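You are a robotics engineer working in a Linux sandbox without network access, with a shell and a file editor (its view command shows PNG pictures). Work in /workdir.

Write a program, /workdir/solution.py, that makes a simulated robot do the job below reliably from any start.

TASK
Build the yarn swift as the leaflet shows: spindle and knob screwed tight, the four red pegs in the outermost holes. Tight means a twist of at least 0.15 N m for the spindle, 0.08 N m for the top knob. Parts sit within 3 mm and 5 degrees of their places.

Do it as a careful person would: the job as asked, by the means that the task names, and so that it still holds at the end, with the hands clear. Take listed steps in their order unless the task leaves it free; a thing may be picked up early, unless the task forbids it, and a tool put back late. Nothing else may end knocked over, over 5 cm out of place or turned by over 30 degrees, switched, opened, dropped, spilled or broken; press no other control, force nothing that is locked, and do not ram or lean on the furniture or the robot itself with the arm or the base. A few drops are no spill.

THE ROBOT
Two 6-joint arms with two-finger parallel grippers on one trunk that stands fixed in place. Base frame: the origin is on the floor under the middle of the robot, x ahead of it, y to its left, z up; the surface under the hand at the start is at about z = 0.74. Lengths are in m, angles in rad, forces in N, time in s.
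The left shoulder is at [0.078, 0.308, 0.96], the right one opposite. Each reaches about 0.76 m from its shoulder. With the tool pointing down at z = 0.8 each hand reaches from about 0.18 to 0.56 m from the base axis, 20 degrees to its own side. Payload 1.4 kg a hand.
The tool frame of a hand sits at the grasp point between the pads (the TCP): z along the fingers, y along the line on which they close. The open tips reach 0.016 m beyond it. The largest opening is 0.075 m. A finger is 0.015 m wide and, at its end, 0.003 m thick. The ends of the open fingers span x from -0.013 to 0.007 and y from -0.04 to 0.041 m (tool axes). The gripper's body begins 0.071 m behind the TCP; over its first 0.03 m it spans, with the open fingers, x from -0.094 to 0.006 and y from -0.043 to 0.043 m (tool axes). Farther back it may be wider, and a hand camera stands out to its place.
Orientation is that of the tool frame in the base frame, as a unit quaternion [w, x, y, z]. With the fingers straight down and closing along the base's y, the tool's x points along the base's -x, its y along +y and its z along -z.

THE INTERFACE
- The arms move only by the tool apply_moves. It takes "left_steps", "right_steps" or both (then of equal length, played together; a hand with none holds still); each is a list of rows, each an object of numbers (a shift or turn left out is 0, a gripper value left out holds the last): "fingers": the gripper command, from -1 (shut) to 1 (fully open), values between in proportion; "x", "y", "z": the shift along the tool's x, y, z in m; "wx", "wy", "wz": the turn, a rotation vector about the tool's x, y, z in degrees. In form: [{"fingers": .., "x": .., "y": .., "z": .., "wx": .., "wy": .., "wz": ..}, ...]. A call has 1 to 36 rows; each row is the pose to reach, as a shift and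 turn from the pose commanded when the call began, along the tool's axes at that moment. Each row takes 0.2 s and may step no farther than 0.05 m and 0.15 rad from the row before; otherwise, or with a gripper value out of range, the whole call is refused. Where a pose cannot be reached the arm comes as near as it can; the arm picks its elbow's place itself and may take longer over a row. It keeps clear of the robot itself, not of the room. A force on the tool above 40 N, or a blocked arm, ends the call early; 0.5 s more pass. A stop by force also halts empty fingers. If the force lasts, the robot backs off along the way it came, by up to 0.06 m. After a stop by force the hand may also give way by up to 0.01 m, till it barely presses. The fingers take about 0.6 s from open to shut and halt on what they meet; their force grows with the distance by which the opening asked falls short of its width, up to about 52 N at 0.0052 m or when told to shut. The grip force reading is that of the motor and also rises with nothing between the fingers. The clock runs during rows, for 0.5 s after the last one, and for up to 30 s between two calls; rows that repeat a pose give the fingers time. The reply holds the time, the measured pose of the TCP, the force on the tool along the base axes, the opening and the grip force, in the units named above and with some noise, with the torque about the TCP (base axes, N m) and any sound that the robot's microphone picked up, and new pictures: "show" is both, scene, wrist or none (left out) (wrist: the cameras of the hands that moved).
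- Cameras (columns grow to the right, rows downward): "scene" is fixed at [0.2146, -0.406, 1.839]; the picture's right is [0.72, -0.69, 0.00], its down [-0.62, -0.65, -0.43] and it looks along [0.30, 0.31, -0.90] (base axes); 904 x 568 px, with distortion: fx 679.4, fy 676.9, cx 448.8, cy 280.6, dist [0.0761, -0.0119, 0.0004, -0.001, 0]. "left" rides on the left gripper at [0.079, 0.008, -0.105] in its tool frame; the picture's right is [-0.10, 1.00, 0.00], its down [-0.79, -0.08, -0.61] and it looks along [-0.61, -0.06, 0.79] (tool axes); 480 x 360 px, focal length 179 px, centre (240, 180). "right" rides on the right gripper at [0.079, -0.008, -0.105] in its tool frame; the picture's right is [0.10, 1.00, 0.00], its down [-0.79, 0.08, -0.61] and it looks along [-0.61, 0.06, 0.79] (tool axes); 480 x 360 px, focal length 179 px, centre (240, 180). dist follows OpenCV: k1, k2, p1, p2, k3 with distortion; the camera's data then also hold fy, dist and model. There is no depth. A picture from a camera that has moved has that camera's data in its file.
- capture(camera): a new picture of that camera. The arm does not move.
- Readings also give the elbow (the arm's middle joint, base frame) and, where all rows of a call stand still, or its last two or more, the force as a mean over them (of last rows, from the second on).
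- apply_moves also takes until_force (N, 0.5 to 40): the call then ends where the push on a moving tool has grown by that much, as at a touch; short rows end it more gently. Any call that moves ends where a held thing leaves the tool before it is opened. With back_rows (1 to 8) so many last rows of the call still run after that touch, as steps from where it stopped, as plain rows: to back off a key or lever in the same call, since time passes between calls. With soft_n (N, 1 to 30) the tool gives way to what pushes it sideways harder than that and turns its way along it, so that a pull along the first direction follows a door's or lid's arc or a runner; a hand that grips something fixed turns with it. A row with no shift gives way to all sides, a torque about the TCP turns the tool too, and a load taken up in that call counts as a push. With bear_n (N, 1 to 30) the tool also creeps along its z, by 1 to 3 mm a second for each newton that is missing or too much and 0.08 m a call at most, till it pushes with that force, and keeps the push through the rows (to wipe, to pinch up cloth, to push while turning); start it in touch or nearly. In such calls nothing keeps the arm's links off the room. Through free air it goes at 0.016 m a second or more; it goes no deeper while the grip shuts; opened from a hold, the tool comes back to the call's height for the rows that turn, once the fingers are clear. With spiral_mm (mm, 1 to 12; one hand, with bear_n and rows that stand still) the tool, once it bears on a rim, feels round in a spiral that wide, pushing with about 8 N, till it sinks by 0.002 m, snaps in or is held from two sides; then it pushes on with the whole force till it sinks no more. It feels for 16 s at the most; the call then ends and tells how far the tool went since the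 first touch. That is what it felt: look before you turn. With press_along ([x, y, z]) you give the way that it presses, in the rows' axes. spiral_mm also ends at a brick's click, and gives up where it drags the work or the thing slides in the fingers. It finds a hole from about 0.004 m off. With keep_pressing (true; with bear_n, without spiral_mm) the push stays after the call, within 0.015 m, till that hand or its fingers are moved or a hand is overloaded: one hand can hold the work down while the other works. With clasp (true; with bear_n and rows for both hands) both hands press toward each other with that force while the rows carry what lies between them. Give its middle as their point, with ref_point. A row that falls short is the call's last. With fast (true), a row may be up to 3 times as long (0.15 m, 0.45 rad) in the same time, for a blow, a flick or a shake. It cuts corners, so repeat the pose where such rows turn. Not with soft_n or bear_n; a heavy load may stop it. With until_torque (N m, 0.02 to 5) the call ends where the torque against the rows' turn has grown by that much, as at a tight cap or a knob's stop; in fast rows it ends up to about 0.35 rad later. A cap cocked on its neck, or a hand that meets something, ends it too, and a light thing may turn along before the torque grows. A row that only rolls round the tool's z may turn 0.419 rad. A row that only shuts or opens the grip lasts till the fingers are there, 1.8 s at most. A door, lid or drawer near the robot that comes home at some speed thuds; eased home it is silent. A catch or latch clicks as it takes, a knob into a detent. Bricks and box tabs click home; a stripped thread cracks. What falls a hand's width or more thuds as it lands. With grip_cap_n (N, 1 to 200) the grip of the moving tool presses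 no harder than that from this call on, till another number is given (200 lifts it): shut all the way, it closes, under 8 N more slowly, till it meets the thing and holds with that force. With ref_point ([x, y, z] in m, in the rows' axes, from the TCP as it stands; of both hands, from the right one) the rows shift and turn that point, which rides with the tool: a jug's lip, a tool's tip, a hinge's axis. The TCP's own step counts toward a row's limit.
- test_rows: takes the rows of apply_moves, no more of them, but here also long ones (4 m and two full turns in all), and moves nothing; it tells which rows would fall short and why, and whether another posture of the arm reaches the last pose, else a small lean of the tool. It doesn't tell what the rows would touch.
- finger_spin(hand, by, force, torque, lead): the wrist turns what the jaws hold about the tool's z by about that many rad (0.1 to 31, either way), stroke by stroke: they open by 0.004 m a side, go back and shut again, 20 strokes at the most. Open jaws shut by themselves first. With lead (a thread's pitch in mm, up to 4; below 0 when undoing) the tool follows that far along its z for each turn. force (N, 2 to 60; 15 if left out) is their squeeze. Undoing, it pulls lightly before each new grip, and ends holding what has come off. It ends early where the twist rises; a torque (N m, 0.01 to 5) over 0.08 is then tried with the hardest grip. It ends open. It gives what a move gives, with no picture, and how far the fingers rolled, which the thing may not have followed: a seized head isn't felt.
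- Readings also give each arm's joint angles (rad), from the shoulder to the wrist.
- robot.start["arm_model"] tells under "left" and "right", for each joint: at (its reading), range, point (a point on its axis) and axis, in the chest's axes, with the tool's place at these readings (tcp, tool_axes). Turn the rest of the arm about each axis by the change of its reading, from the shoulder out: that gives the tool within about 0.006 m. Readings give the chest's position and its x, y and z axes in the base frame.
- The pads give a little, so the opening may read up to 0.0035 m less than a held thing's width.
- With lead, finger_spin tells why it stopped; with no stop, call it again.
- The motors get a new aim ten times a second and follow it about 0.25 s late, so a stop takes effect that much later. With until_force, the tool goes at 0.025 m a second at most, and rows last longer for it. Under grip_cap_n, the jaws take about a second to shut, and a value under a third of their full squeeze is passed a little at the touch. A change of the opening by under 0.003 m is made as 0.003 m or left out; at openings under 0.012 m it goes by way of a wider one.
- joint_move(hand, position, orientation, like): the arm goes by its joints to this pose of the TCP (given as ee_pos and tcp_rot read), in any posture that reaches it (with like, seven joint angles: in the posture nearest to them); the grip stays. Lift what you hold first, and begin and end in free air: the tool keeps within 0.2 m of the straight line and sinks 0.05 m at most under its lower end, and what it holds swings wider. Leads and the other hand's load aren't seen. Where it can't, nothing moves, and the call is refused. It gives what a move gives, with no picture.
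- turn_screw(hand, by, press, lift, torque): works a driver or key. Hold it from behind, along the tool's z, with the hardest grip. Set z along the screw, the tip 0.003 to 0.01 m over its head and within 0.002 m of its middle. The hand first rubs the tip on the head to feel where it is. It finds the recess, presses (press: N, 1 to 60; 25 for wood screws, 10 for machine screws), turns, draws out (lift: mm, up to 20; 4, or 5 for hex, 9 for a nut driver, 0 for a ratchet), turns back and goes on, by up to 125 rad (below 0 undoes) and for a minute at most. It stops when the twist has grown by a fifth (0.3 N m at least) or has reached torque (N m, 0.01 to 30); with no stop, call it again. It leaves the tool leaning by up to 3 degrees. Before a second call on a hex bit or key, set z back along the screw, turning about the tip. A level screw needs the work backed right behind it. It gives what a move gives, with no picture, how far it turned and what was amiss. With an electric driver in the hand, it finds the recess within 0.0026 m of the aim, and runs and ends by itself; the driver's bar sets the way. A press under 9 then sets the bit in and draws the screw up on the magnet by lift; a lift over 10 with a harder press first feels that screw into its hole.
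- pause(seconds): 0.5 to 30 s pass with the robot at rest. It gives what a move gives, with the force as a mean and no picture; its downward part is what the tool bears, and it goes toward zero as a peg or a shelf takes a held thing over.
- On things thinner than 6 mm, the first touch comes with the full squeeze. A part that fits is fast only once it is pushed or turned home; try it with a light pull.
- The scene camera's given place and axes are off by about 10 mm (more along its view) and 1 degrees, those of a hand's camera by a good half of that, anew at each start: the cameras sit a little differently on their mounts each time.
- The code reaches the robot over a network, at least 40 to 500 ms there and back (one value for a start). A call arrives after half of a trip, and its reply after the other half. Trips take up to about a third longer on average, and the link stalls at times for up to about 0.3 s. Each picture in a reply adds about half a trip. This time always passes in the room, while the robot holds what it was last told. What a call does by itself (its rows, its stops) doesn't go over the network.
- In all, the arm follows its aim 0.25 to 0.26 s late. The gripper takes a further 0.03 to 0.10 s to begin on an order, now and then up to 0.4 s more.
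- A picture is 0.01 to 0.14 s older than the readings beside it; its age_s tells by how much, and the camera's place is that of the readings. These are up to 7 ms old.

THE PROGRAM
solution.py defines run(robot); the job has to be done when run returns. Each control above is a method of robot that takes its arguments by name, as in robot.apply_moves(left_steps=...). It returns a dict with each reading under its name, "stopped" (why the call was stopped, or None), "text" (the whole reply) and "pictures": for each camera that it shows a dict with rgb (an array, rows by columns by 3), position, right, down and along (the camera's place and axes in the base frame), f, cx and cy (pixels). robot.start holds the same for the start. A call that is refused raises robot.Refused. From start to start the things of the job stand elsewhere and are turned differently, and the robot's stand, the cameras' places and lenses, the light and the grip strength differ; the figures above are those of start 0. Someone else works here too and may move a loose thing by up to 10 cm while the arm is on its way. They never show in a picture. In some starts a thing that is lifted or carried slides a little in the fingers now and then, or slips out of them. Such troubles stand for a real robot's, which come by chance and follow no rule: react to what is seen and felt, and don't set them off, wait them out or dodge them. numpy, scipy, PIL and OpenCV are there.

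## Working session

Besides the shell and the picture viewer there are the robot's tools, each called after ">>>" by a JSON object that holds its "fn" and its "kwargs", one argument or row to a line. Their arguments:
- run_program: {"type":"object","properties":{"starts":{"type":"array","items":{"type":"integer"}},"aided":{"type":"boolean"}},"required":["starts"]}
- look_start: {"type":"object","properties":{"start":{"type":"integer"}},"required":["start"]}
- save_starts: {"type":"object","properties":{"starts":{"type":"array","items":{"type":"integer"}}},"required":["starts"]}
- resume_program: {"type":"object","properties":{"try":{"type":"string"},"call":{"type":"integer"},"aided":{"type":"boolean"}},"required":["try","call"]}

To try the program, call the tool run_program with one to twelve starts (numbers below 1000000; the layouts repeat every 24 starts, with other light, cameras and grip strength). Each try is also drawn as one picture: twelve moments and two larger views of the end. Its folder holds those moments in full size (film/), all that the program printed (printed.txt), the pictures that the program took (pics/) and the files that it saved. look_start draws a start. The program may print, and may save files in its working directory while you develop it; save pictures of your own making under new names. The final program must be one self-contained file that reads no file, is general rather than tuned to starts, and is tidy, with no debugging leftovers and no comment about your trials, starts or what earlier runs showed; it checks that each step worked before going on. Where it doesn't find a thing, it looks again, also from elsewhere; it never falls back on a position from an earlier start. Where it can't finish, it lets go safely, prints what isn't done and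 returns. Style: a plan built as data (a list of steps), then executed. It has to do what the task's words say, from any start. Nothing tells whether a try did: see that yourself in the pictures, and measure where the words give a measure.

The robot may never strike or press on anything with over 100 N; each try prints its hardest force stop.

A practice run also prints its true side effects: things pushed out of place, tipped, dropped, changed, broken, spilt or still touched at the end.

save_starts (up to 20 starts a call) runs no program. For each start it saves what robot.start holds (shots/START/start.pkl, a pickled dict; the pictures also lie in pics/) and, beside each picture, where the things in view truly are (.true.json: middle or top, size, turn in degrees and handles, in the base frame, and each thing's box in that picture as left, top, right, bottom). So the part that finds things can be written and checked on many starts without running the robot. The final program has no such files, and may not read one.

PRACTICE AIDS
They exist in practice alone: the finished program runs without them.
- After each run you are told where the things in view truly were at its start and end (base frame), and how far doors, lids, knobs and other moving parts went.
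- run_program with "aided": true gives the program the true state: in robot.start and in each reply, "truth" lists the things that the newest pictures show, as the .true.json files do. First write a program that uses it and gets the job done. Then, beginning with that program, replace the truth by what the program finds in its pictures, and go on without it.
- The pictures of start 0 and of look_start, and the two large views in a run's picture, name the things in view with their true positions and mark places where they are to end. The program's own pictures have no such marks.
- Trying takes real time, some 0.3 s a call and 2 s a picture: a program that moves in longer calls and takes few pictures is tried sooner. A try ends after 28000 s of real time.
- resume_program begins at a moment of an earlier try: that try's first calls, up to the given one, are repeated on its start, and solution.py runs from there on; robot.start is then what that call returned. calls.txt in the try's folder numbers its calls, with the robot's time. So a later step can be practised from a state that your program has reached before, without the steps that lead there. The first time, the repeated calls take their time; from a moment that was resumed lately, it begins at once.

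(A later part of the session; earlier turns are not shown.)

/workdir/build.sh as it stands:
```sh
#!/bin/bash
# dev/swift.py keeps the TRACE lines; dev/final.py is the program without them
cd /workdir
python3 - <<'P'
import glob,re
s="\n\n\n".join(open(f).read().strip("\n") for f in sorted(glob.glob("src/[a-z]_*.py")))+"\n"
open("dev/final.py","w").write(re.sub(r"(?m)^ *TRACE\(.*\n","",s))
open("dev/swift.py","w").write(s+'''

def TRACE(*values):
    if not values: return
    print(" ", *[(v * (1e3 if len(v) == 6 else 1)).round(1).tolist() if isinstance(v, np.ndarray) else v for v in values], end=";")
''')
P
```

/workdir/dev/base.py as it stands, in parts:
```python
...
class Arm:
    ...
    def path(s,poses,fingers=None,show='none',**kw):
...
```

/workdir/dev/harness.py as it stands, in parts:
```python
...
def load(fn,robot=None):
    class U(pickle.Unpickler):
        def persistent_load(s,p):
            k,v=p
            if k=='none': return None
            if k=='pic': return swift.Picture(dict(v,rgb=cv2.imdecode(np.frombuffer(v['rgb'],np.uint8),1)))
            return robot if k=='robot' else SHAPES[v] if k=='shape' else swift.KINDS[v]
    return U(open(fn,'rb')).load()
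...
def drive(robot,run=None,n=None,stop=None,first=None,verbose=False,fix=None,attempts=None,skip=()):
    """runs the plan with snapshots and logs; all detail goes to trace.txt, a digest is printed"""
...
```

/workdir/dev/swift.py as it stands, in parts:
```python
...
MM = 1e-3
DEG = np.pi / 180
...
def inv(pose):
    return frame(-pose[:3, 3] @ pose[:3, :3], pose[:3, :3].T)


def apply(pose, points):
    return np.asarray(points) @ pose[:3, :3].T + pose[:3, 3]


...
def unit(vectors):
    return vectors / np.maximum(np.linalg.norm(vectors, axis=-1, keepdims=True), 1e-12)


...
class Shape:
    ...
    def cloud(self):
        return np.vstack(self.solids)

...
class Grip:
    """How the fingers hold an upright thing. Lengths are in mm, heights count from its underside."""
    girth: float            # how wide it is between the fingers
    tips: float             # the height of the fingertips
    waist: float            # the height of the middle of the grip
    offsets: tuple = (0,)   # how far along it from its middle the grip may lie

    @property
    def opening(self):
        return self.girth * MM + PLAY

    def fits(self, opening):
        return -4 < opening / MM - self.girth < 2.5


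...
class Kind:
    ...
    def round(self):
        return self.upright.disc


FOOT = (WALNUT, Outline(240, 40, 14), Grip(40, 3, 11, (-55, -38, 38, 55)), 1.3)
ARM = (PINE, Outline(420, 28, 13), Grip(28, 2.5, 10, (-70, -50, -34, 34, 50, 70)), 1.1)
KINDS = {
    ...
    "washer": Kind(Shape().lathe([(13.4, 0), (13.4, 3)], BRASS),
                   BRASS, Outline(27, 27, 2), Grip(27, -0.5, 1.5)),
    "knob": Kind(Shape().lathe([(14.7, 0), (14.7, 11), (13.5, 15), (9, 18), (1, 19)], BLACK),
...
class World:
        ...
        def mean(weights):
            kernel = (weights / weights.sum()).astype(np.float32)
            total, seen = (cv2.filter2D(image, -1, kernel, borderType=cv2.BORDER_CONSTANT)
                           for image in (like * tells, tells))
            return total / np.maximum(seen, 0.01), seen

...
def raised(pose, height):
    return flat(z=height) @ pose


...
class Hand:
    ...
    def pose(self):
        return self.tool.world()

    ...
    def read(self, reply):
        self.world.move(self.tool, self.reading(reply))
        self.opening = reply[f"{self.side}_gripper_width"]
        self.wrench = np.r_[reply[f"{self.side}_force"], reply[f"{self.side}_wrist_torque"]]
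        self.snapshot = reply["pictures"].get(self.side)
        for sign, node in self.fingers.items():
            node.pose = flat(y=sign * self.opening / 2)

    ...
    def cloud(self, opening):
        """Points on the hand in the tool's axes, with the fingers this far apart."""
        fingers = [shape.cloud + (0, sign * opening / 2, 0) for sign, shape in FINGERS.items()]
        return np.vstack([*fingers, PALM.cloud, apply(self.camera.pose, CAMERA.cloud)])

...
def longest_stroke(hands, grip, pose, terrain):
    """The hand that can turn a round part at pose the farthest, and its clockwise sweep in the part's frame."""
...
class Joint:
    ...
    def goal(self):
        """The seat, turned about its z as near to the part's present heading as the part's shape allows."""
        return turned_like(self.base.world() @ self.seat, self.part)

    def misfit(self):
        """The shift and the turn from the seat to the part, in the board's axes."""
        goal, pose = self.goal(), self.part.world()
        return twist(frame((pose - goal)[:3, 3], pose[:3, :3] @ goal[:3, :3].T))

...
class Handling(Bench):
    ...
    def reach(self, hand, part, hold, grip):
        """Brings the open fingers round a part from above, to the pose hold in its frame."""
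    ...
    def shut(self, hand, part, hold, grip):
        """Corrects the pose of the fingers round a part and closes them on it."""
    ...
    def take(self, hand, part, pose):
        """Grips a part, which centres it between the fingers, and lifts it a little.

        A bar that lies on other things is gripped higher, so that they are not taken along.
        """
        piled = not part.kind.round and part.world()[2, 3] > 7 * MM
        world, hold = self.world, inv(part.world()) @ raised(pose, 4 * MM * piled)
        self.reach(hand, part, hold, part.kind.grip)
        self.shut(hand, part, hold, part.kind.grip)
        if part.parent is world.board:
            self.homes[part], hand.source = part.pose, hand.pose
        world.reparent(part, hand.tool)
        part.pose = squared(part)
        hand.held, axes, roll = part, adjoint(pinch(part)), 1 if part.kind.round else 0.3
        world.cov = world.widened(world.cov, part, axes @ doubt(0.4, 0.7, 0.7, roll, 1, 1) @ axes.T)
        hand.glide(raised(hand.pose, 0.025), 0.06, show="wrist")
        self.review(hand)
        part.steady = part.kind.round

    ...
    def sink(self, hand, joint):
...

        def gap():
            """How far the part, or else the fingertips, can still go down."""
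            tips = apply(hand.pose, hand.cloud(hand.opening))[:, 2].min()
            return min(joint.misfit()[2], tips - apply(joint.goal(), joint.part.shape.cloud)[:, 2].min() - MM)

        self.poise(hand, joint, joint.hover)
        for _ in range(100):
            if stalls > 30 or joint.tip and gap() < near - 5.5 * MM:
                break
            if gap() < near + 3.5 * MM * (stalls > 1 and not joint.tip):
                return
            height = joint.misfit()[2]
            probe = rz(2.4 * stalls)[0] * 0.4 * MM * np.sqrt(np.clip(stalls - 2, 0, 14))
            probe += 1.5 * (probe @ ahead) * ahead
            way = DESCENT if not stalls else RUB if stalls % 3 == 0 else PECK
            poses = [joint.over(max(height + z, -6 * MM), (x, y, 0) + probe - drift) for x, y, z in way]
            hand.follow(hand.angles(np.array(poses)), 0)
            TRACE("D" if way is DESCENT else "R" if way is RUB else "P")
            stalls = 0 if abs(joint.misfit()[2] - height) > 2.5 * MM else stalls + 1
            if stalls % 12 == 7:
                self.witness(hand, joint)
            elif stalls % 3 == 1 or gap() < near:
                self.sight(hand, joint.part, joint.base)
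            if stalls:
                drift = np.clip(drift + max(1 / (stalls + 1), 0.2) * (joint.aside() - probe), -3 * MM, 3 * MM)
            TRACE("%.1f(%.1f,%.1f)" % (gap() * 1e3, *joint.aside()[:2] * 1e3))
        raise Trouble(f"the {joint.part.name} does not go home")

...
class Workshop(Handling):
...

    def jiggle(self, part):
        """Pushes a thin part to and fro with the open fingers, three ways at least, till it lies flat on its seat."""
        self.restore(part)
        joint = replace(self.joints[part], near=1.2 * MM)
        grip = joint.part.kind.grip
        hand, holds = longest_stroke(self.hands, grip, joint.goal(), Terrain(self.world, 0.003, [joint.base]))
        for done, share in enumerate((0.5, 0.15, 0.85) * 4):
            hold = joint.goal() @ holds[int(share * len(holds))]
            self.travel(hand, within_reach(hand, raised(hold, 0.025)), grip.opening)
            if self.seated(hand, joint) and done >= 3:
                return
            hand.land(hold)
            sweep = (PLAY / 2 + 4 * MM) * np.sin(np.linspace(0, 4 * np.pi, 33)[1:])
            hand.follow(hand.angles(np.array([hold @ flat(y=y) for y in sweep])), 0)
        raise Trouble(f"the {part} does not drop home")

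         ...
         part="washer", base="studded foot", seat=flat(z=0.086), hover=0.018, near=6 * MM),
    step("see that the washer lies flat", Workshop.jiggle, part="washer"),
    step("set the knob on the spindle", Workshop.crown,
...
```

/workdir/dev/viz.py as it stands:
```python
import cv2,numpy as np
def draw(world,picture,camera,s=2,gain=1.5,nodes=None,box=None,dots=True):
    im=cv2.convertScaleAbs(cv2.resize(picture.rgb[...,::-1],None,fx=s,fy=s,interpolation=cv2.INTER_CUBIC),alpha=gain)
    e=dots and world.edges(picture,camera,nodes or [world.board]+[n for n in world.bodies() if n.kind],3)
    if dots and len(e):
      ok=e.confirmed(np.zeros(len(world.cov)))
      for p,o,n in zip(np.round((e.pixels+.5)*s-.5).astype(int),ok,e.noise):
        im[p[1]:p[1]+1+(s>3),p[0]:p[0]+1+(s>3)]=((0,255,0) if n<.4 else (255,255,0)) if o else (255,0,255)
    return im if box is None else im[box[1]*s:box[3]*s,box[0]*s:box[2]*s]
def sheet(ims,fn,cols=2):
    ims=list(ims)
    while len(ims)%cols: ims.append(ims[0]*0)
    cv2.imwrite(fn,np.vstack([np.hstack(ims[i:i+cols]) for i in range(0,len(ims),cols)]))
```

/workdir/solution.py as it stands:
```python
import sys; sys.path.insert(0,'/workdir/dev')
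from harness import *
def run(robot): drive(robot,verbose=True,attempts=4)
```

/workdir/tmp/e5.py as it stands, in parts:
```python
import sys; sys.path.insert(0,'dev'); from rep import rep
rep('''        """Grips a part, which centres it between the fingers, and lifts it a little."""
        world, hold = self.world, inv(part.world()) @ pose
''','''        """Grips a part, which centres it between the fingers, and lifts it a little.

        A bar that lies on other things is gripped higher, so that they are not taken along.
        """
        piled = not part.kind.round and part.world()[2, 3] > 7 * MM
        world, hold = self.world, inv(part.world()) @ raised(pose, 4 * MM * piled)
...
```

View /workdir/tmp/w.png

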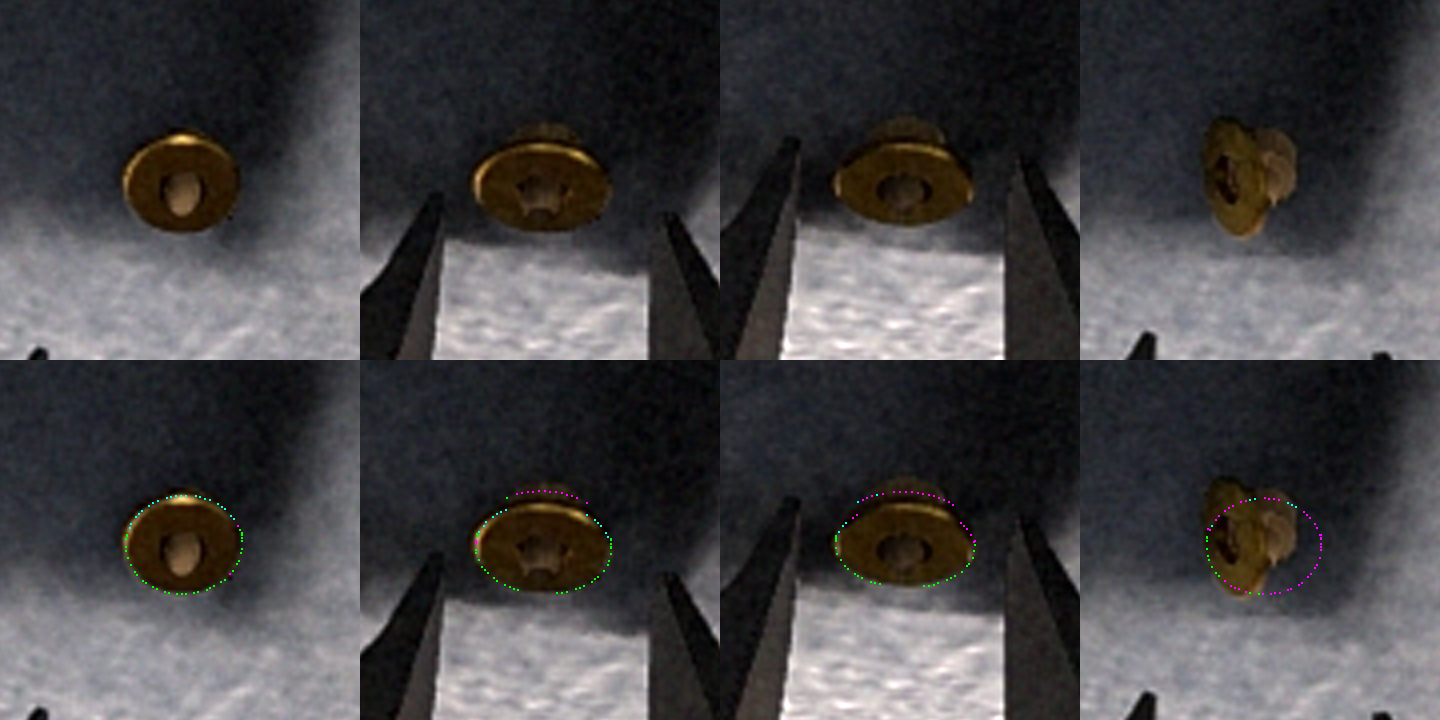

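```bash
cd /workdir; export OMP_NUM_THREADS=1 OPENBLAS_NUM_THREADS=1; cat > dev/t_wgrip.py <<'E'
"""washer grips: lean, depth of the tips' edge at the rim, true tilt after the lift"""
import sys,glob,re;sys.path.insert(0,'/workdir/dev')
from harness import *
from swift import *
rows=[]
for d in sorted(g for p in sys.argv[1:] for g in glob.glob(f'/workdir/runs/{p}*')):
    try: txt=open(d+'/trace.txt').read()
    except: continue
    blocks=re.findall(r'== \d+ put the washer on.*?@(\d+).*?\n(.*?)(?=\n== |\Z)',txt,re.S)
    if not blocks or 'DROPPED' in blocks[0][1]: continue
    b=blocks[0][1];L=re.findall(r'look\[(\d+)\][^\n]*?washer \d+ ([\d.]+)( err(\[[^\]]*\])t(\d+)/(\d+))?',b)
    i=next((i for i,l in enumerate(L) if l[2]),None)
    if not i: continue
    W,pic,cam,focus=load(f'{d}/obs/{int(L[i][0]):04d}.pkl');p=next(q for q in W.nodes if q.name=='washer')
    T=inv(p.pose);lean=np.arccos(-T[2,2]);tip=apply(T,(0,0,.016));along=unit(T[:3,0]*[1,1,0]);edge=tip[2]-(tip@along)*T[2,0]/np.hypot(*T[:2,0])
    rows.append((round(lean/DEG/5)*5,edge*1e3,int(L[i][4]),float(L[i-1][1]),len(blocks)))
a=np.array(rows)
for l in np.unique(a[:,0]):
    m=a[a[:,0]==l];print(l,len(m),'edge %.1f..%.1f'%(m[:,1].min(),m[:,1].max()),'tilts',sorted(m[:,2].astype(int).tolist())[::-1][:14],'share %.2f'%m[:,3].mean(),'attempts',m[:,4].max())
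E
python3 dev/t_wgrip.py 04 05 06; awk '/^== 10/{f=1} /^== 11/{f=0} f' runs/068_start109/trace.txt | cut -c1-200
```

```text
10.0 24 edge -2.0..0.7 tilts [3, 3, 3, 3, 3, 3, 3, 2, 2, 2, 1, 1, 1, 1] share 0.93 attempts 2.0
15.0 24 edge -0.5..2.1 tilts [5, 4, 3, 3, 3, 3, 3, 3, 2, 2, 2, 2, 2, 2] share 0.76 attempts 2.0
20.0 33 edge -1.0..2.6 tilts [4, 4, 3, 3, 3, 3, 3, 3, 2, 2, 2, 2, 2, 2] share 0.70 attempts 2.0
25.0 7 edge -0.2..2.8 tilts [4, 2, 2, 1, 1, 0, 0] share 0.64 attempts 1.0
== 10 see that the washer lies flat @271 t=638
   look[273] 0.85 studded foot 610 0.81 washer 30 0.87
  left [-0.6, -0.5, 0.3, 65.4, 9.2, -0.2] 30 0.87;   look[276] 0.84 studded foot 651 0.81 washer 61 0.82
  left [-0.0, -0.3, 0.1, 98.1, -46.6, 2.5] 61 0.82;   look[280] 0.86 studded foot 641 0.85 washer 20 0.20
!! 10 @280 the washer is not where it was in jiggle>seated>sight>expect [([421, 93, 836], -90.0, 0)]

== 10 see that the washer lies flat @280 t=685
   look[284] 0.85
  found washer studded foot [-13.0, 35.8, 83.4];   look[285] 0.85 studded foot 625 0.80 washer 41 1.00
  left [0.4, -0.5, -0.6, -10.1, -81.3, 0.0] 41 1.0;   look[288] 0.84 studded foot 642 0.81 washer 57 0.96
  left [-0.5, -0.3, 0.4, 34.9, -29.6, -0.5] 57 0.96;   look[292] 0.87 studded foot 642 0.87 washer 63 0.78
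  left [0.7, 0.2, 0.5, -42.2, 15.0, -0.2] 63 0.78;  STRAYED lower arm;   look[295] 0.85 studded foot 599 0.80 washer 24 0.96
  left [-0.4, -0.7, 0.0, 71.7, -55.5, -1.8] 24 0.96;
   truth [([421, 93, 836], -86.0, 0)] foot [([421, 93, 764], -97.0, 0)] studd [-1, 0, -1] washe [-1, 0, -1]
```

```bash
cd /workdir; cat > tmp/e7.py <<'E'
import sys; sys.path.insert(0,'dev'); from rep import rep
rep("Grip(27, -0.5, 1.5)),","Grip(27, -2.4, 1.5)),")
rep('''    def jiggle(self, part):''','''    def jiggle(self, part, grip):''')
rep('''        grip = joint.part.kind.grip
        hand, holds = longest_stroke(self.hands, grip, joint.goal()''','''        hand, holds = longest_stroke(self.hands, grip, joint.goal()''')
rep('''Workshop.jiggle, part="washer"),''','''Workshop.jiggle, part="washer", grip=Grip(27, -0.5, 1.5)),''')
rep('''            """How far the part, or else the fingertips, can still go down."""
            tips = apply(hand.pose, hand.cloud(hand.opening))[:, 2].min()
            return min(joint.misfit()[2], tips - apply(joint.goal(), joint.part.shape.cloud)[:, 2].min() - MM)
''','''            """How far the part has yet to go down to count as on, or else how far the fingertips can."""
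            tips = apply(hand.pose, hand.cloud(hand.opening))[:, 2].min()
            floor = apply(joint.goal(), joint.part.shape.cloud)[:, 2].min()
            return min(joint.misfit()[2] - near, tips - floor - 2.5 * MM)
''')
rep("joint.tip and gap() < near - 5.5 * MM:","joint.tip and gap() < -5.5 * MM:")
rep("if gap() < near + 3.5 * MM * (stalls > 1","if gap() < 3.5 * MM * (stalls > 1")
rep("elif stalls % 3 == 1 or gap() < near:","elif stalls % 3 == 1 or gap() < 0:")
E
python3 tmp/e7.py && ./build.sh && python3 dev/lint.py; grep -n "== 9" runs/068_start183/trace.txt | head -1
cat > dev/case.py <<'E'
import sys; sys.path.insert(0,'/workdir/dev')
from harness import *
def run(robot):
    run=open('/workdir/tmp/case').read().split()
    drive(robot,run=run[0],n=int(run[1]),verbose=True,stop=int(run[2]))
E
cp dev/case.py solution.py; echo 068_start183 231 11 > tmp/case
```

```text
2197 lines
122:== 9 put the washer on @231 t=515
```

>>> {"fn": "resume_program", "kwargs": {
  "try": "068_start183",
  "call": 231,
  "aided": true
}}

```text
start 183: the program ran to its end; ended at 542 s after 14 calls; force stops 0; side effects: none; picture: runs/069_start183/film.png
truly, at the start (base frame, m): studded foot middle [0.435, 0.05, 0.763], turned -90.0 degrees; cross foot middle [0.425, -0.285, 0.758], turned 0.0 degrees; wooden collar middle [0.49, -0.116, 0.768], turned -111.0 degrees; bearing ring middle [0.34, -0.365, 0.744], turned -38.0 degrees; lower arm middle [0.225, 0.105, 0.757], turned -87.0 degrees; upper arm middle [0.288, 0.05, 0.757], turned -90.0 degrees; brass washer middle [0.255, -0.22, 0.758], turned -90.0 degrees; skein peg middle [0.51, 0.375, 0.796], turned -90.0 degrees; skein peg middle [0.44, 0.375, 0.796], turned -90.0 degrees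; skein peg middle [0.51, 0.32, 0.796], turned -90.0 degrees; skein peg middle [0.44, 0.32, 0.796], turned -90.0 degrees; spindle middle [0.51, 0.24, 0.788], turned -90.0 degrees; top knob middle [0.4, -0.205, 0.757], turned -90.0 degrees; tea towel middle [0.352, 0.551, 0.76], its own corners [[0.395, 0.538, 0.741], [0.431, 0.658, 0.742], [0.354, 0.638, 0.742], [0.237, 0.494, 0.741]], 24% lying open; work board middle [0.38, 0.05, 0.752], turned -90.0 degrees; orange t-shirt middle [0.646, 0.558, 0.773], its own corners (two of the hem, then the upper outer ends) [[0.689, 0.543, 0.741], [0.635, 0.538, 0.741], [0.547, 0.539, 0.741], [0.691, 0.61, 0.741]], the middle of its top edge [0.616, 0.56, 0.797], 19% lying open
truly, at the end (base frame, m): studded foot middle [0.392, 0.086, 0.764], turned -90.0 degrees; cross foot middle [0.392, 0.086, 0.758], turned 0.0 degrees; wooden collar middle [0.392, 0.086, 0.788], turned -92.0 degrees; lower arm middle [0.392, 0.087, 0.825], turned -90.0 degrees; upper arm middle [0.392, 0.087, 0.825], turned 0.0 degrees; brass washer middle [0.255, -0.22, 0.758], turned -90.0 degrees; skein peg middle [0.51, 0.375, 0.796], turned -90.0 degrees; skein peg middle [0.44, 0.375, 0.796], turned -90.0 degrees; skein peg middle [0.51, 0.32, 0.796], turned -90.0 degrees; skein peg middle [0.44, 0.32, 0.796], turned -90.0 degrees; spindle middle [0.392, 0.086, 0.808], turned -137.0 degrees; top knob middle [0.4, -0.205, 0.757], turned -90.0 degrees; tea towel middle [0.352, 0.551, 0.76], its own corners [[0.395, 0.538, 0.741], [0.431, 0.658, 0.742], [0.354, 0.638, 0.742], [0.237, 0.494, 0.741]], 24% lying open; orange t-shirt middle [0.646, 0.558, 0.773], its own corners (two of the hem, then the upper outer ends) [[0.689, 0.543, 0.741], [0.635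, 0.538, 0.741], [0.547, 0.539, 0.741], [0.691, 0.61, 0.741]], the middle of its top edge [0.616, 0.56, 0.797], 19% lying open
!! 9 @231 no hand can bring the washer to its place in fit>bring>route [([255, -220, 758], -90.0, 0)]
!! 9 @234 no hand can bring the washer to its place in fit>bring>route [([255, -220, 758], -90.0, 0)]
!! 9 @236 no hand can bring the washer to its place in fit>bring>route [([255, -220, 758], -90.0, 0)]
!! 9 @238 no hand can bring the washer to its place in fit>bring>route [([255, -220, 758], -90.0, 0)]
!! 9 @240 no hand can bring the washer to its place in fit>bring>route [([255, -220, 758], -90.0, 0)]
!! 9 @242 no hand can bring the washer to its place in fit>bring>route [([255, -220, 758], -90.0, 0)]
GAVE UP at put the washer on
LEFT
9@242/18s
```

```bash
cd /workdir; cut -c1-220 runs/069_start183/trace.txt | head -30; awk '/^== 9/{f=1} f' runs/068_start183/trace.txt | grep -v "^   look\[[0-9]*\] [0-9.]*$" | cut -c1-240 | tail -14
```

```text
== 9 put the washer on @231 t=0
!! 9 @231 no hand can bring the washer to its place in fit>bring>route [([255, -220, 758], -90.0, 0)]

== 9 put the washer on @231 t=1
!! 9 @234 no hand can bring the washer to its place in fit>bring>route [([255, -220, 758], -90.0, 0)]

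== 9 put the washer on @234 t=6
!! 9 @236 no hand can bring the washer to its place in fit>bring>route [([255, -220, 758], -90.0, 0)]

== 9 put the washer on @236 t=9
!! 9 @238 no hand can bring the washer to its place in fit>bring>route [([255, -220, 758], -90.0, 0)]

== 9 put the washer on @238 t=12
!! 9 @240 no hand can bring the washer to its place in fit>bring>route [([255, -220, 758], -90.0, 0)]

== 9 put the washer on @240 t=15
!! 9 @242 no hand can bring the washer to its place in fit>bring>route [([255, -220, 758], -90.0, 0)]

   truth [([255, -220, 758], -90.0, 0)] foot [([392, 86, 764], -90.0, 0)] studd [-1, 0, 0] washe [-1, -1, 0]
GAVE UP at put the washer on
LEFT
9@242/18s
   look[266] 0.62 washer 59 0.27
!! 9 @270 the fingers did not close on the washer in fit>bring>take>shut [([264, -226, 762], -116.0, 89)]

== 9 put the washer on @270 t=616
  carry right 1.2 False;   look[274] 0.77 washer 55 0.33
   look[275] 0.67 washer 60 0.28
   look[276] 0.63 washer 62 0.34
   [280] the force on the tool passed its limit at 40 N (the readings are from after the stop)
!! 9 @281 the right arm was stopped: stopped in row 1 (right hand): the force on the tool passed its limit at 40 N (the readings are from after the stop); the commanded pose is now the measured one in fit>bring>take>shut>grip>send [([272, -

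   truth [([272, -225, 761], -136.0, 110)] foot [([393, 86, 764], -90.0, 0)] studd [0, 0, -1] washe [-11, 8, -12]
GAVE UP at put the washer on
LEFT
0@19/74s 1@36/109s 2@57/140s 3@152/349s 4@176/394s 5@191/423s 6@207/458s 7@222/493s 8@231/515s 9@281/644s
```

```bash
cd /workdir; cat > tmp/e8.py <<'E'
import sys; sys.path.insert(0,'dev'); from rep import rep
rep("Grip(27, -2.4, 1.5)),","Grip(27, -0.5, 1.5, aloft=-2.7)),")
rep('''    def jiggle(self, part, grip):''','''    def jiggle(self, part):''')
rep('''        hand, holds = longest_stroke(self.hands, grip, joint.goal()''','''        grip = joint.part.kind.grip
        hand, holds = longest_stroke(self.hands, grip, joint.goal()''')
rep('''Workshop.jiggle, part="washer", grip=Grip(27, -0.5, 1.5)),''','''Workshop.jiggle, part="washer"),''')
rep('''    offsets: tuple = (0,)   # how far along it from its middle the grip may lie
''','''    offsets: tuple = (0,)   # how far along it from its middle the grip may lie
    aloft: float = 0        # how much higher the grip is if it lies on other things, or lower if on a pin
''')
rep("Grip(40, 3, 11, (-55, -38, 38, 55))","Grip(40, 3, 11, (-55, -38, 38, 55), aloft=4)")
rep("Grip(28, 2.5, 10, (-70, -50, -34, 34, 50, 70))","Grip(28, 2.5, 10, (-70, -50, -34, 34, 50, 70), aloft=4)")
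rep('''        """Grips a part, which centres it between the fingers, and lifts it a little.

        A bar that lies on other things is gripped higher, so that they are not taken along.
        """
        piled = not part.kind.round and part.world()[2, 3] > 7 * MM
        world, hold = self.world, inv(part.world()) @ raised(pose, 4 * MM * piled)
        self.reach(hand, part, hold, part.kind.grip)
        self.shut(hand, part, hold, part.kind.grip)
''','''        """Grips a part, which centres it between the fingers, and lifts it a little."""
        world, grip = self.world, part.kind.grip
        aloft = part.parent is world.board and part.pose[2, 3] > 7 * MM
        hold = inv(part.world()) @ raised(pose, grip.aloft * MM * aloft)
        self.reach(hand, part, hold, grip)
        self.shut(hand, part, hold, grip)
''')
E
python3 tmp/e8.py && ./build.sh && python3 dev/lint.py
```

```text
2197 lines
```

>>> {"fn": "resume_program", "kwargs": {
  "try": "068_start183",
  "call": 231,
  "aided": true
}}

```text
start 183: the program ran to its end; ended at 608 s after 27 calls; force stops 0; side effects: none; picture: runs/070_start183/film.png
truly, at the start (base frame, m): studded foot middle [0.435, 0.05, 0.763], turned -90.0 degrees; cross foot middle [0.425, -0.285, 0.758], turned 0.0 degrees; wooden collar middle [0.49, -0.116, 0.768], turned -111.0 degrees; bearing ring middle [0.34, -0.365, 0.744], turned -38.0 degrees; lower arm middle [0.225, 0.105, 0.757], turned -87.0 degrees; upper arm middle [0.288, 0.05, 0.757], turned -90.0 degrees; brass washer middle [0.255, -0.22, 0.758], turned -90.0 degrees; skein peg middle [0.51, 0.375, 0.796], turned -90.0 degrees; skein peg middle [0.44, 0.375, 0.796], turned -90.0 degrees; skein peg middle [0.51, 0.32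, 0.796], turned -90.0 degrees; skein peg middle [0.44, 0.32, 0.796], turned -90.0 degrees; spindle middle [0.51, 0.24, 0.788], turned -90.0 degrees; top knob middle [0.4, -0.205, 0.757], turned -90.0 degrees; tea towel middle [0.352, 0.551, 0.76], its own corners [[0.395, 0.538, 0.741], [0.431, 0.658, 0.742], [0.354, 0.638, 0.742], [0.237, 0.494, 0.741]], 24% lying open; work board middle [0.38, 0.05, 0.752], turned -90.0 degrees; orange t-shirt middle [0.646, 0.558, 0.773], its own corners (two of the hem, then the upper outer ends) [[0.689, 0.543, 0.741], [0.635, 0.538, 0.741], [0.547, 0.539, 0.741], [0.691, 0.61, 0.741]], the middle of its top edge [0.616, 0.56, 0.797], 19% lying open
truly, at the end (base frame, m): studded foot middle [0.392, 0.086, 0.764], turned -90.0 degrees; cross foot middle [0.392, 0.086, 0.758], turned 0.0 degrees; wooden collar middle [0.392, 0.087, 0.788], turned -92.0 degrees; lower arm middle [0.392, 0.086, 0.825], turned -90.0 degrees; upper arm middle [0.392, 0.087, 0.825], turned 0.0 degrees; brass washer middle [0.392, 0.086, 0.836], turned -100.0 degrees; skein peg middle [0.51, 0.375, 0.796], turned -90.0 degrees; skein peg middle [0.44, 0.375, 0.796], turned -90.0 degrees; skein peg middle [0.51, 0.32, 0.796], turned -90.0 degrees; skein peg middle [0.44, 0.32, 0.796], turned -90.0 degrees; spindle middle [0.392, 0.086, 0.808], turned -136.0 degrees; top knob middle [0.4, -0.205, 0.757], turned -90.0 degrees; work board middle [0.38, 0.05, 0.752], turned -90.0 degrees
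9@246/43s 10@258/153s
```

```bash
cd /workdir; cut -c1-220 runs/070_start183/trace.txt | head -30; awk '/^== 9/{f=1} f' runs/068_start183/trace.txt | grep -n "found" | cut -c1-240
```

```text
== 9 put the washer on @231 t=0
  carry right 1.27 False;   look[233] 0.94 washer 63 0.94
   look[234] 0.82 washer 61 0.77
   look[235] 0.71 washer 59 0.53
   look[238] 0.87 washer 48 0.81 err[1, 1, 1]t0/4
   look[239] 0.80 studded foot 514 0.77 washer 49 0.78 err[1, -1, 1]t1/5
   look[240] 0.87 studded foot 546 0.88 washer 49 0.76 err[1, -1, 1]t4/0
  D;  0.4(0.1,0.3);  D;   look[243] 0.87 studded foot 551 0.88 washer 45 0.73 err[0, -1, 0]t4/0
  -1.5(-0.1,0.2);   look[246] 0.84 studded foot 548 0.83 washer 52 0.71
  left [-0.7, 1.0, 2.6, -189.3, -148.6, -14.5] 52 0.71;
   truth [([391, 87, 839], -100.0, 14)] foot [([392, 86, 764], -90.0, 0)] studd [-1, 0, -1] washe [0, -1, -1]

== 10 see that the washer lies flat @246 t=43
   look[248] 0.84 studded foot 613 0.79 washer 73 0.82
  left [0.6, -0.6, -0.1, -105.6, -65.4, -3.8] 73 0.82;   look[251] 0.83 studded foot 628 0.81 washer 75 0.91
  left [-0.8, -0.8, -0.4, 14.4, -58.6, 0.7] 75 0.91;   look[255] 0.85 studded foot 670 0.84 washer 71 0.51
  left [-0.7, -1.5, -3.1, -88.9, 32.8, 0.7] 71 0.51;   look[258] 0.83 studded foot 578 0.77 washer 40 0.55
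  left [0.4, -0.8, -1.0, 2.9, -15.5, 0.0] 40 0.55;
   truth [([392, 86, 836], -100.0, 0)] foot [([392, 86, 764], -90.0, 0)] studd [-1, 0, -1] washe [-1, 0, -1]
9@246/43s 10@258/153s
27:  found washer board [-123.9, -266.0, 0.0];  carry right 1.25 False;  STRAYED washer;   look[264] 0.79 washer 43 0.49
```

```bash
cd /workdir && ls && cat build.sh && ./build.sh && python3 dev/lint.py; wc -l dev/final.py; ls runs | tail -5
```

```text
build.sh
dev
pics
runs
shots
solution.py
src
start0
tmp
#!/bin/bash
# dev/swift.py keeps the TRACE lines; dev/final.py is the program without them
cd /workdir
python3 - <<'P'
import glob,re
s="\n\n\n".join(open(f).read().strip("\n") for f in sorted(glob.glob("src/[a-z]_*.py")))+"\n"
open("dev/final.py","w").write(re.sub(r"(?m)^ *TRACE\(.*\n","",s))
open("dev/swift.py","w").write(s+'''

def TRACE(*values):
    if not values: return
    print(" ", *[(v * (1e3 if len(v) == 6 else 1)).round(1).tolist() if isinstance(v, np.ndarray) else v for v in values], end=";")
''')
P
2197 lines
2197 dev/final.py
068_start191
068_start192
068_start193
069_start183
070_start183
```

```bash
cd /workdir && cat src/h_steps.py
```

```text
# ---------------------------------------------------------------------------------------------
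# The steps
# ---------------------------------------------------------------------------------------------

PITCH, THREAD = 1 * MM, 6 * MM


class Workshop(Handling):
    """The kinds of step that the plan is made of. Each may be begun again after some trouble."""

    def __init__(self, robot):
        super().__init__(robot)
        self.mishaps = Trouble, robot.Refused, np.linalg.LinAlgError
        self.turned = dict.fromkeys(self.parts, 0.0)

    def fit(self, part, base, seat, hover, **heights):
        """Puts a part on its seat."""
        self.joints[part] = Joint(self.parts[part], self.parts[base], seat, hover, **heights)
        self.bring(self.joints[part])

    def mount(self, part, base, height, hover):
        """Puts an arm on the spindle, lengthwise on the board, where it has most room."""
        node = self.parts[part]
        heading = yaw_of(node.world()) if node.parent is self.parts[base] else np.pi / 2
        self.fit(part, base, flat(z=height, yaw=heading - yaw_of(self.parts[base].world())), hover)

    def crown(self, part, **fitting):
        """Puts a part on top of the swift, after swinging the arms aside if it lies under one of them."""
        node, arm = self.parts[part], self.parts["lower arm"].world()
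        x, y, _ = apply(inv(arm), node.world()[:3, 3])
        if node.parent is self.world.board and min(abs(x), abs(y)) < 0.045 and np.hypot(x, y) < 0.225:
            self.steer(lambda: flat(*arm[:2, 3], 0, yaw_of(arm) + wrap(np.arctan2(y, x) + np.pi / 4, np.pi / 2)))
        self.fit(part, **fitting)

    def peg(self, part):
        """Puts a peg into the free outermost hole that is farthest from the peg block."""
        if part in self.joints:
            self.bring(self.joints[part])
            return
        taken = [(joint.base.name, joint.seat[0, 3]) for joint in self.joints.values()]
        ways = {(arm, x): np.linalg.norm(apply(self.parts[arm].world(), (x, 0, 0)) - PEG_SEATS[0][:3, 3])
                for arm, x in product(ARMS, (OUTER_HOLE, -OUTER_HOLE)) if (arm, x) not in taken}
        arm, x = max(ways, key=ways.get)
        self.fit(part, arm, flat(x, 0, 4 * MM), 0.0165, near=4 * MM)

    def jiggle(self, part):
        """Pushes a thin part to and fro with the open fingers, three ways at least, till it lies flat on its seat."""
        self.restore(part)
        joint = replace(self.joints[part], near=1.2 * MM)
        grip = joint.part.kind.grip
        hand, holds = longest_stroke(self.hands, grip, joint.goal(), Terrain(self.world, 0.003, [joint.base]))
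        for done, share in enumerate((0.5, 0.15, 0.85) * 4):
            hold = joint.goal() @ holds[int(share * len(holds))]
            self.travel(hand, within_reach(hand, raised(hold, 0.025)), grip.opening)
            if self.seated(hand, joint) and done >= 3:
                return
            hand.land(hold)
            sweep = (PLAY / 2 + 4 * MM) * np.sin(np.linspace(0, 4 * np.pi, 33)[1:])
            hand.follow(hand.angles(np.array([hold @ flat(y=y) for y in sweep])), 0)
        raise Trouble(f"the {part} does not drop home")

    def screw(self, part, grip, torque, press):
        """Turns a part clockwise, stroke by stroke, till its resistance has twice been felt to have grown by torque.

        Near the end of the thread it goes in small steps and presses down, so that the feet do not turn along.
        """
        if self.restore(part):
            self.turned[part] = 0
        joint, world = replace(self.joints[part], near=self.joints[part].near - THREAD), self.world
        node, base = joint.part, joint.base
        hand, holds = longest_stroke(self.hands, grip, node.world(), Terrain(world, 0.003, [node]))
        at = middle = len(holds) // 2
        self.reach(hand, node, holds[middle], grip)
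        readings, stops = [], 0
        for _ in range(30):
            hand.land(node.world() @ holds[0], node.world() @ holds[at:0:-2], fast=True)
            self.shut(hand, node, holds[0], grip)
            axis, at = node.world(), 0
            while at < len(holds) - 1 and stops < 2:
                free = int((THREAD / PITCH * 2 * np.pi - 60 * DEG - self.turned[part]) / STROKE_STEP)
                steps = holds[at + 1:at + 1 + max(free, 1)]
                at += len(steps)
                self.turned[part] += len(steps) * STROKE_STEP
                hand.follow(hand.angles(axis @ steps), hand.bias(axis[:3, 3], -(4 if free > 0 else press) * UP))
                readings.append(hand.wrench[5])
                rises = np.array(readings[-3:]) - min(np.median(readings), 0.1)
                stops += rises[-1] > torque or rises.min() > 0.8 * torque
                TRACE("%.0f:%.2f" % (self.turned[part] / DEG, hand.wrench[5]))
            node.pose = node.pose @ flat(z=max(THREAD - PITCH * self.turned[part] / (2 * np.pi), 0) - joint.misfit()[2])
            hand.relax()
            hand.grip(grip.opening)
            world.loosen(base, spread(1, 1, 0, 0, 0, 6 if stops else 4))
            world.loosen(node, spread(0, 0, 1 if stops else 0.5, 0, 0, 0))
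            self.sight(hand, node, base)
            if stops == 2:
                back = holds[np.linspace(at, middle, 1 + abs(at - middle)).astype(int)]
                hand.follow(hand.angles(raised(axis @ back, 5 * MM)))
                self.withdraw(hand, node, grip)
                if self.seated(hand, joint):
                    return
                break
        raise Trouble(f"the {part} does not get tight")

    def slide(self, leftmost):
        """Slides the swift toward where the left hand reaches all its holes, with the arms square to the board."""
        x, y, _ = apply(self.world.trunk.world(), (0.41, 0.12, 0))
        self.steer(lambda: flat(np.clip(x, -0.05, 0.015), np.clip(y, -0.05, leftmost), 0, np.pi / 2))

    def align(self):
        """Turns the arms in line with the feet."""
        self.steer(self.parts["studded foot"].world)

    def steer(self, site):
        """Moves the swift by one of its arms till the lower arm lies over the pose that site gives."""
        world, base, arms = self.world, self.parts["studded foot"], [self.parts[name] for name in ARMS]
        for _ in range(5):
            goal = turned_like(raised(site(), arms[0].pose[2, 3]), arms[0])
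            miss = twist(inv(goal) @ arms[0].world())
            TRACE("steer", miss)
            if np.hypot(*miss[:2]) < 0.018 and abs(miss[5]) < 2 * DEG:
                return
            here, there, shift = Room(world), Room(world, [base]), goal @ inv(arms[0].world())
            carries = {arm: Carry(Holds(self.hands, arm.kind, arm.world(), here, 0.03),
                                  Holds(self.hands, arm.kind, shift @ arm.world(), there, 0.03)) for arm in arms}
            arm, carry = min(carries.items(), key=lambda entry: entry[1].strain)
            if np.isinf(carry.strain):
                break
            hand, hold, grip = carry.hand, inv(arm.world()) @ carry.take, arm.kind.grip
            self.reach(hand, arm, hold, grip)
            self.shut(hand, arm, hold, grip)
            grasp = inv(arms[0].world()) @ arm.world() @ hold
            for _ in range(3):
                moved = hand.pose @ inv(grasp)
                way, turn = (goal - moved)[:3, 3] * [1, 1, 0], yaw_of(inv(moved) @ goal)
                TRACE("drag", way * 1e3, round(turn / DEG, 1))
                if np.linalg.norm(way) > 0.012:
                    pull = hand.bias(hand.pose[:3, 3], 3 * unit(way))
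                elif abs(turn) > 0.7 * DEG:
                    pull, goal = 0, frame(-way) @ goal
                else:
                    break
                count = 4 + int(max(np.linalg.norm(way) / 0.008, abs(turn) / 0.04))
                hand.follow(hand.angles(line(moved, goal, eased(count)) @ grasp), pull)
            hand.relax()
            moved = hand.pose @ inv(grasp)
            base.pose = flat(*moved[:2, 3], yaw=yaw_of(base.pose))
            arms[0].pose = arms[0].pose @ flat(yaw=yaw_of(inv(arms[0].world()) @ moved))
            world.loosen(base, spread(3, 3, 0, 0, 0, 5))
            world.loosen(arms[0], spread(0, 0, 0, 0, 0, 5))
            self.withdraw(hand, arm, grip)
            self.sight(hand, arm, base)
        raise Trouble("the arms cannot be brought in line")

    def straighten(self, part):
        """Looks whether a peg leans in its hole, as it may after the arms have rocked, and if so sets it upright."""
        if self.restore(part):
            self.align()
        joint = self.joints[part]
        node, grip = joint.part, joint.part.kind.grip
        for _ in range(4):
            hand = self.regard(node)
            self.world.reset(node, joint.base, joint.seat, spread(0.3, 0.3, 0.1, 3, 3, 0))
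            self.sight(hand, node, joint.base)
            TRACE("lean", joint.misfit())
            if np.linalg.norm(joint.misfit()[3:5]) < 2.5 * DEG:
                return
            carry, _ = route(self.hands, node, joint.goal(), 0)
            hand, hold = carry.hand, inv(node.world()) @ carry.take
            self.reach(hand, node, hold, grip)
            self.shut(hand, node, hold, grip)
            hand.land(joint.goal() @ hold)
            hand.relax()
            self.withdraw(hand, node, grip)
        raise Trouble(f"{part} does not stand upright")

    def leave(self):
        """Sets down what a hand still holds, and takes both hands clear."""
        for hand in self.hands:
            with suppress(*self.mishaps):
                self.clear(hand)
                if hand.held:
                    self.set_down(hand)
        for hand in self.hands:
            with suppress(*self.mishaps):
                self.park(hand)


def step(text, action, **arguments):
    return text, action, arguments


PLAN = [
    step("find the parts", Workshop.survey),
    step("lay the cross foot into the studded foot", Workshop.fit,
         part="cross foot", base="studded foot", seat=flat(yaw=np.pi / 2), hover=0.025),
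    step("set the spindle on the stud", Workshop.fit,
         part="spindle", base="studded foot", seat=flat(z=0.02), hover=0.015, near=10.5 * MM, tip=11 * MM),
    step("screw the spindle tight", Workshop.screw, part="spindle", grip=Grip(20, 4, 11), torque=0.23, press=14),
    step("put the collar on", Workshop.fit, part="collar", base="studded foot", seat=flat(z=0.02), hover=0.084),
    step("put the bearing ring on", Workshop.fit, part="ring", base="studded foot", seat=flat(z=0.06), hover=0.044),
    step("put the lower arm on", Workshop.mount, part="lower arm", base="studded foot", height=0.068, hover=0.036),
    step("lay the upper arm into the lower one", Workshop.fit,
         part="upper arm", base="lower arm", seat=flat(yaw=np.pi / 2), hover=0.036),
    step("slide the swift to where its arms can swing", Workshop.slide, leftmost=0.035),
    step("put the washer on", Workshop.fit,
         part="washer", base="studded foot", seat=flat(z=0.086), hover=0.018, near=6 * MM),
    step("see that the washer lies flat", Workshop.jiggle, part="washer"),
    step("set the knob on the spindle", Workshop.crown,
         part="knob", base="studded foot", seat=flat(z=0.09), hover=0.014, near=8.5 * MM, tip=10 * MM),
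    step("screw the knob tight", Workshop.screw, part="knob", grip=Grip(30, 2.5, 8), torque=0.14, press=10),
    step("slide the swift to where all its holes are in reach", Workshop.slide, leftmost=0.12),
    *[step(f"put {name} into an outermost hole", Workshop.peg, part=name) for name in PEGS],
    step("turn the arms in line with the feet", Workshop.align),
    *[step(f"see that {name} stands upright", Workshop.straighten, part=name) for name in PEGS],
]
ATTEMPTS = 6


def carry_out(shop, text, action, arguments):
    """Does one step, again and again if need be; tells whether it is done."""
    trouble = None
    for attempt in range(ATTEMPTS):
        try:
            if trouble:
                shop.recover(trouble, afresh=attempt % 2 == 0)
            action(shop, **arguments)
            return True
        except shop.mishaps as error:
            trouble = error
            print(f"{text}: {trouble}")
    return False


def run(robot):
    shop = Workshop(robot)
    remaining = list(PLAN)
    while remaining and carry_out(shop, *remaining[0]):
        remaining.pop(0)
    shop.leave()
    print("Not done: " + "; ".join(text for text, _, _ in remaining) if remaining else "The yarn swift is built.")
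```

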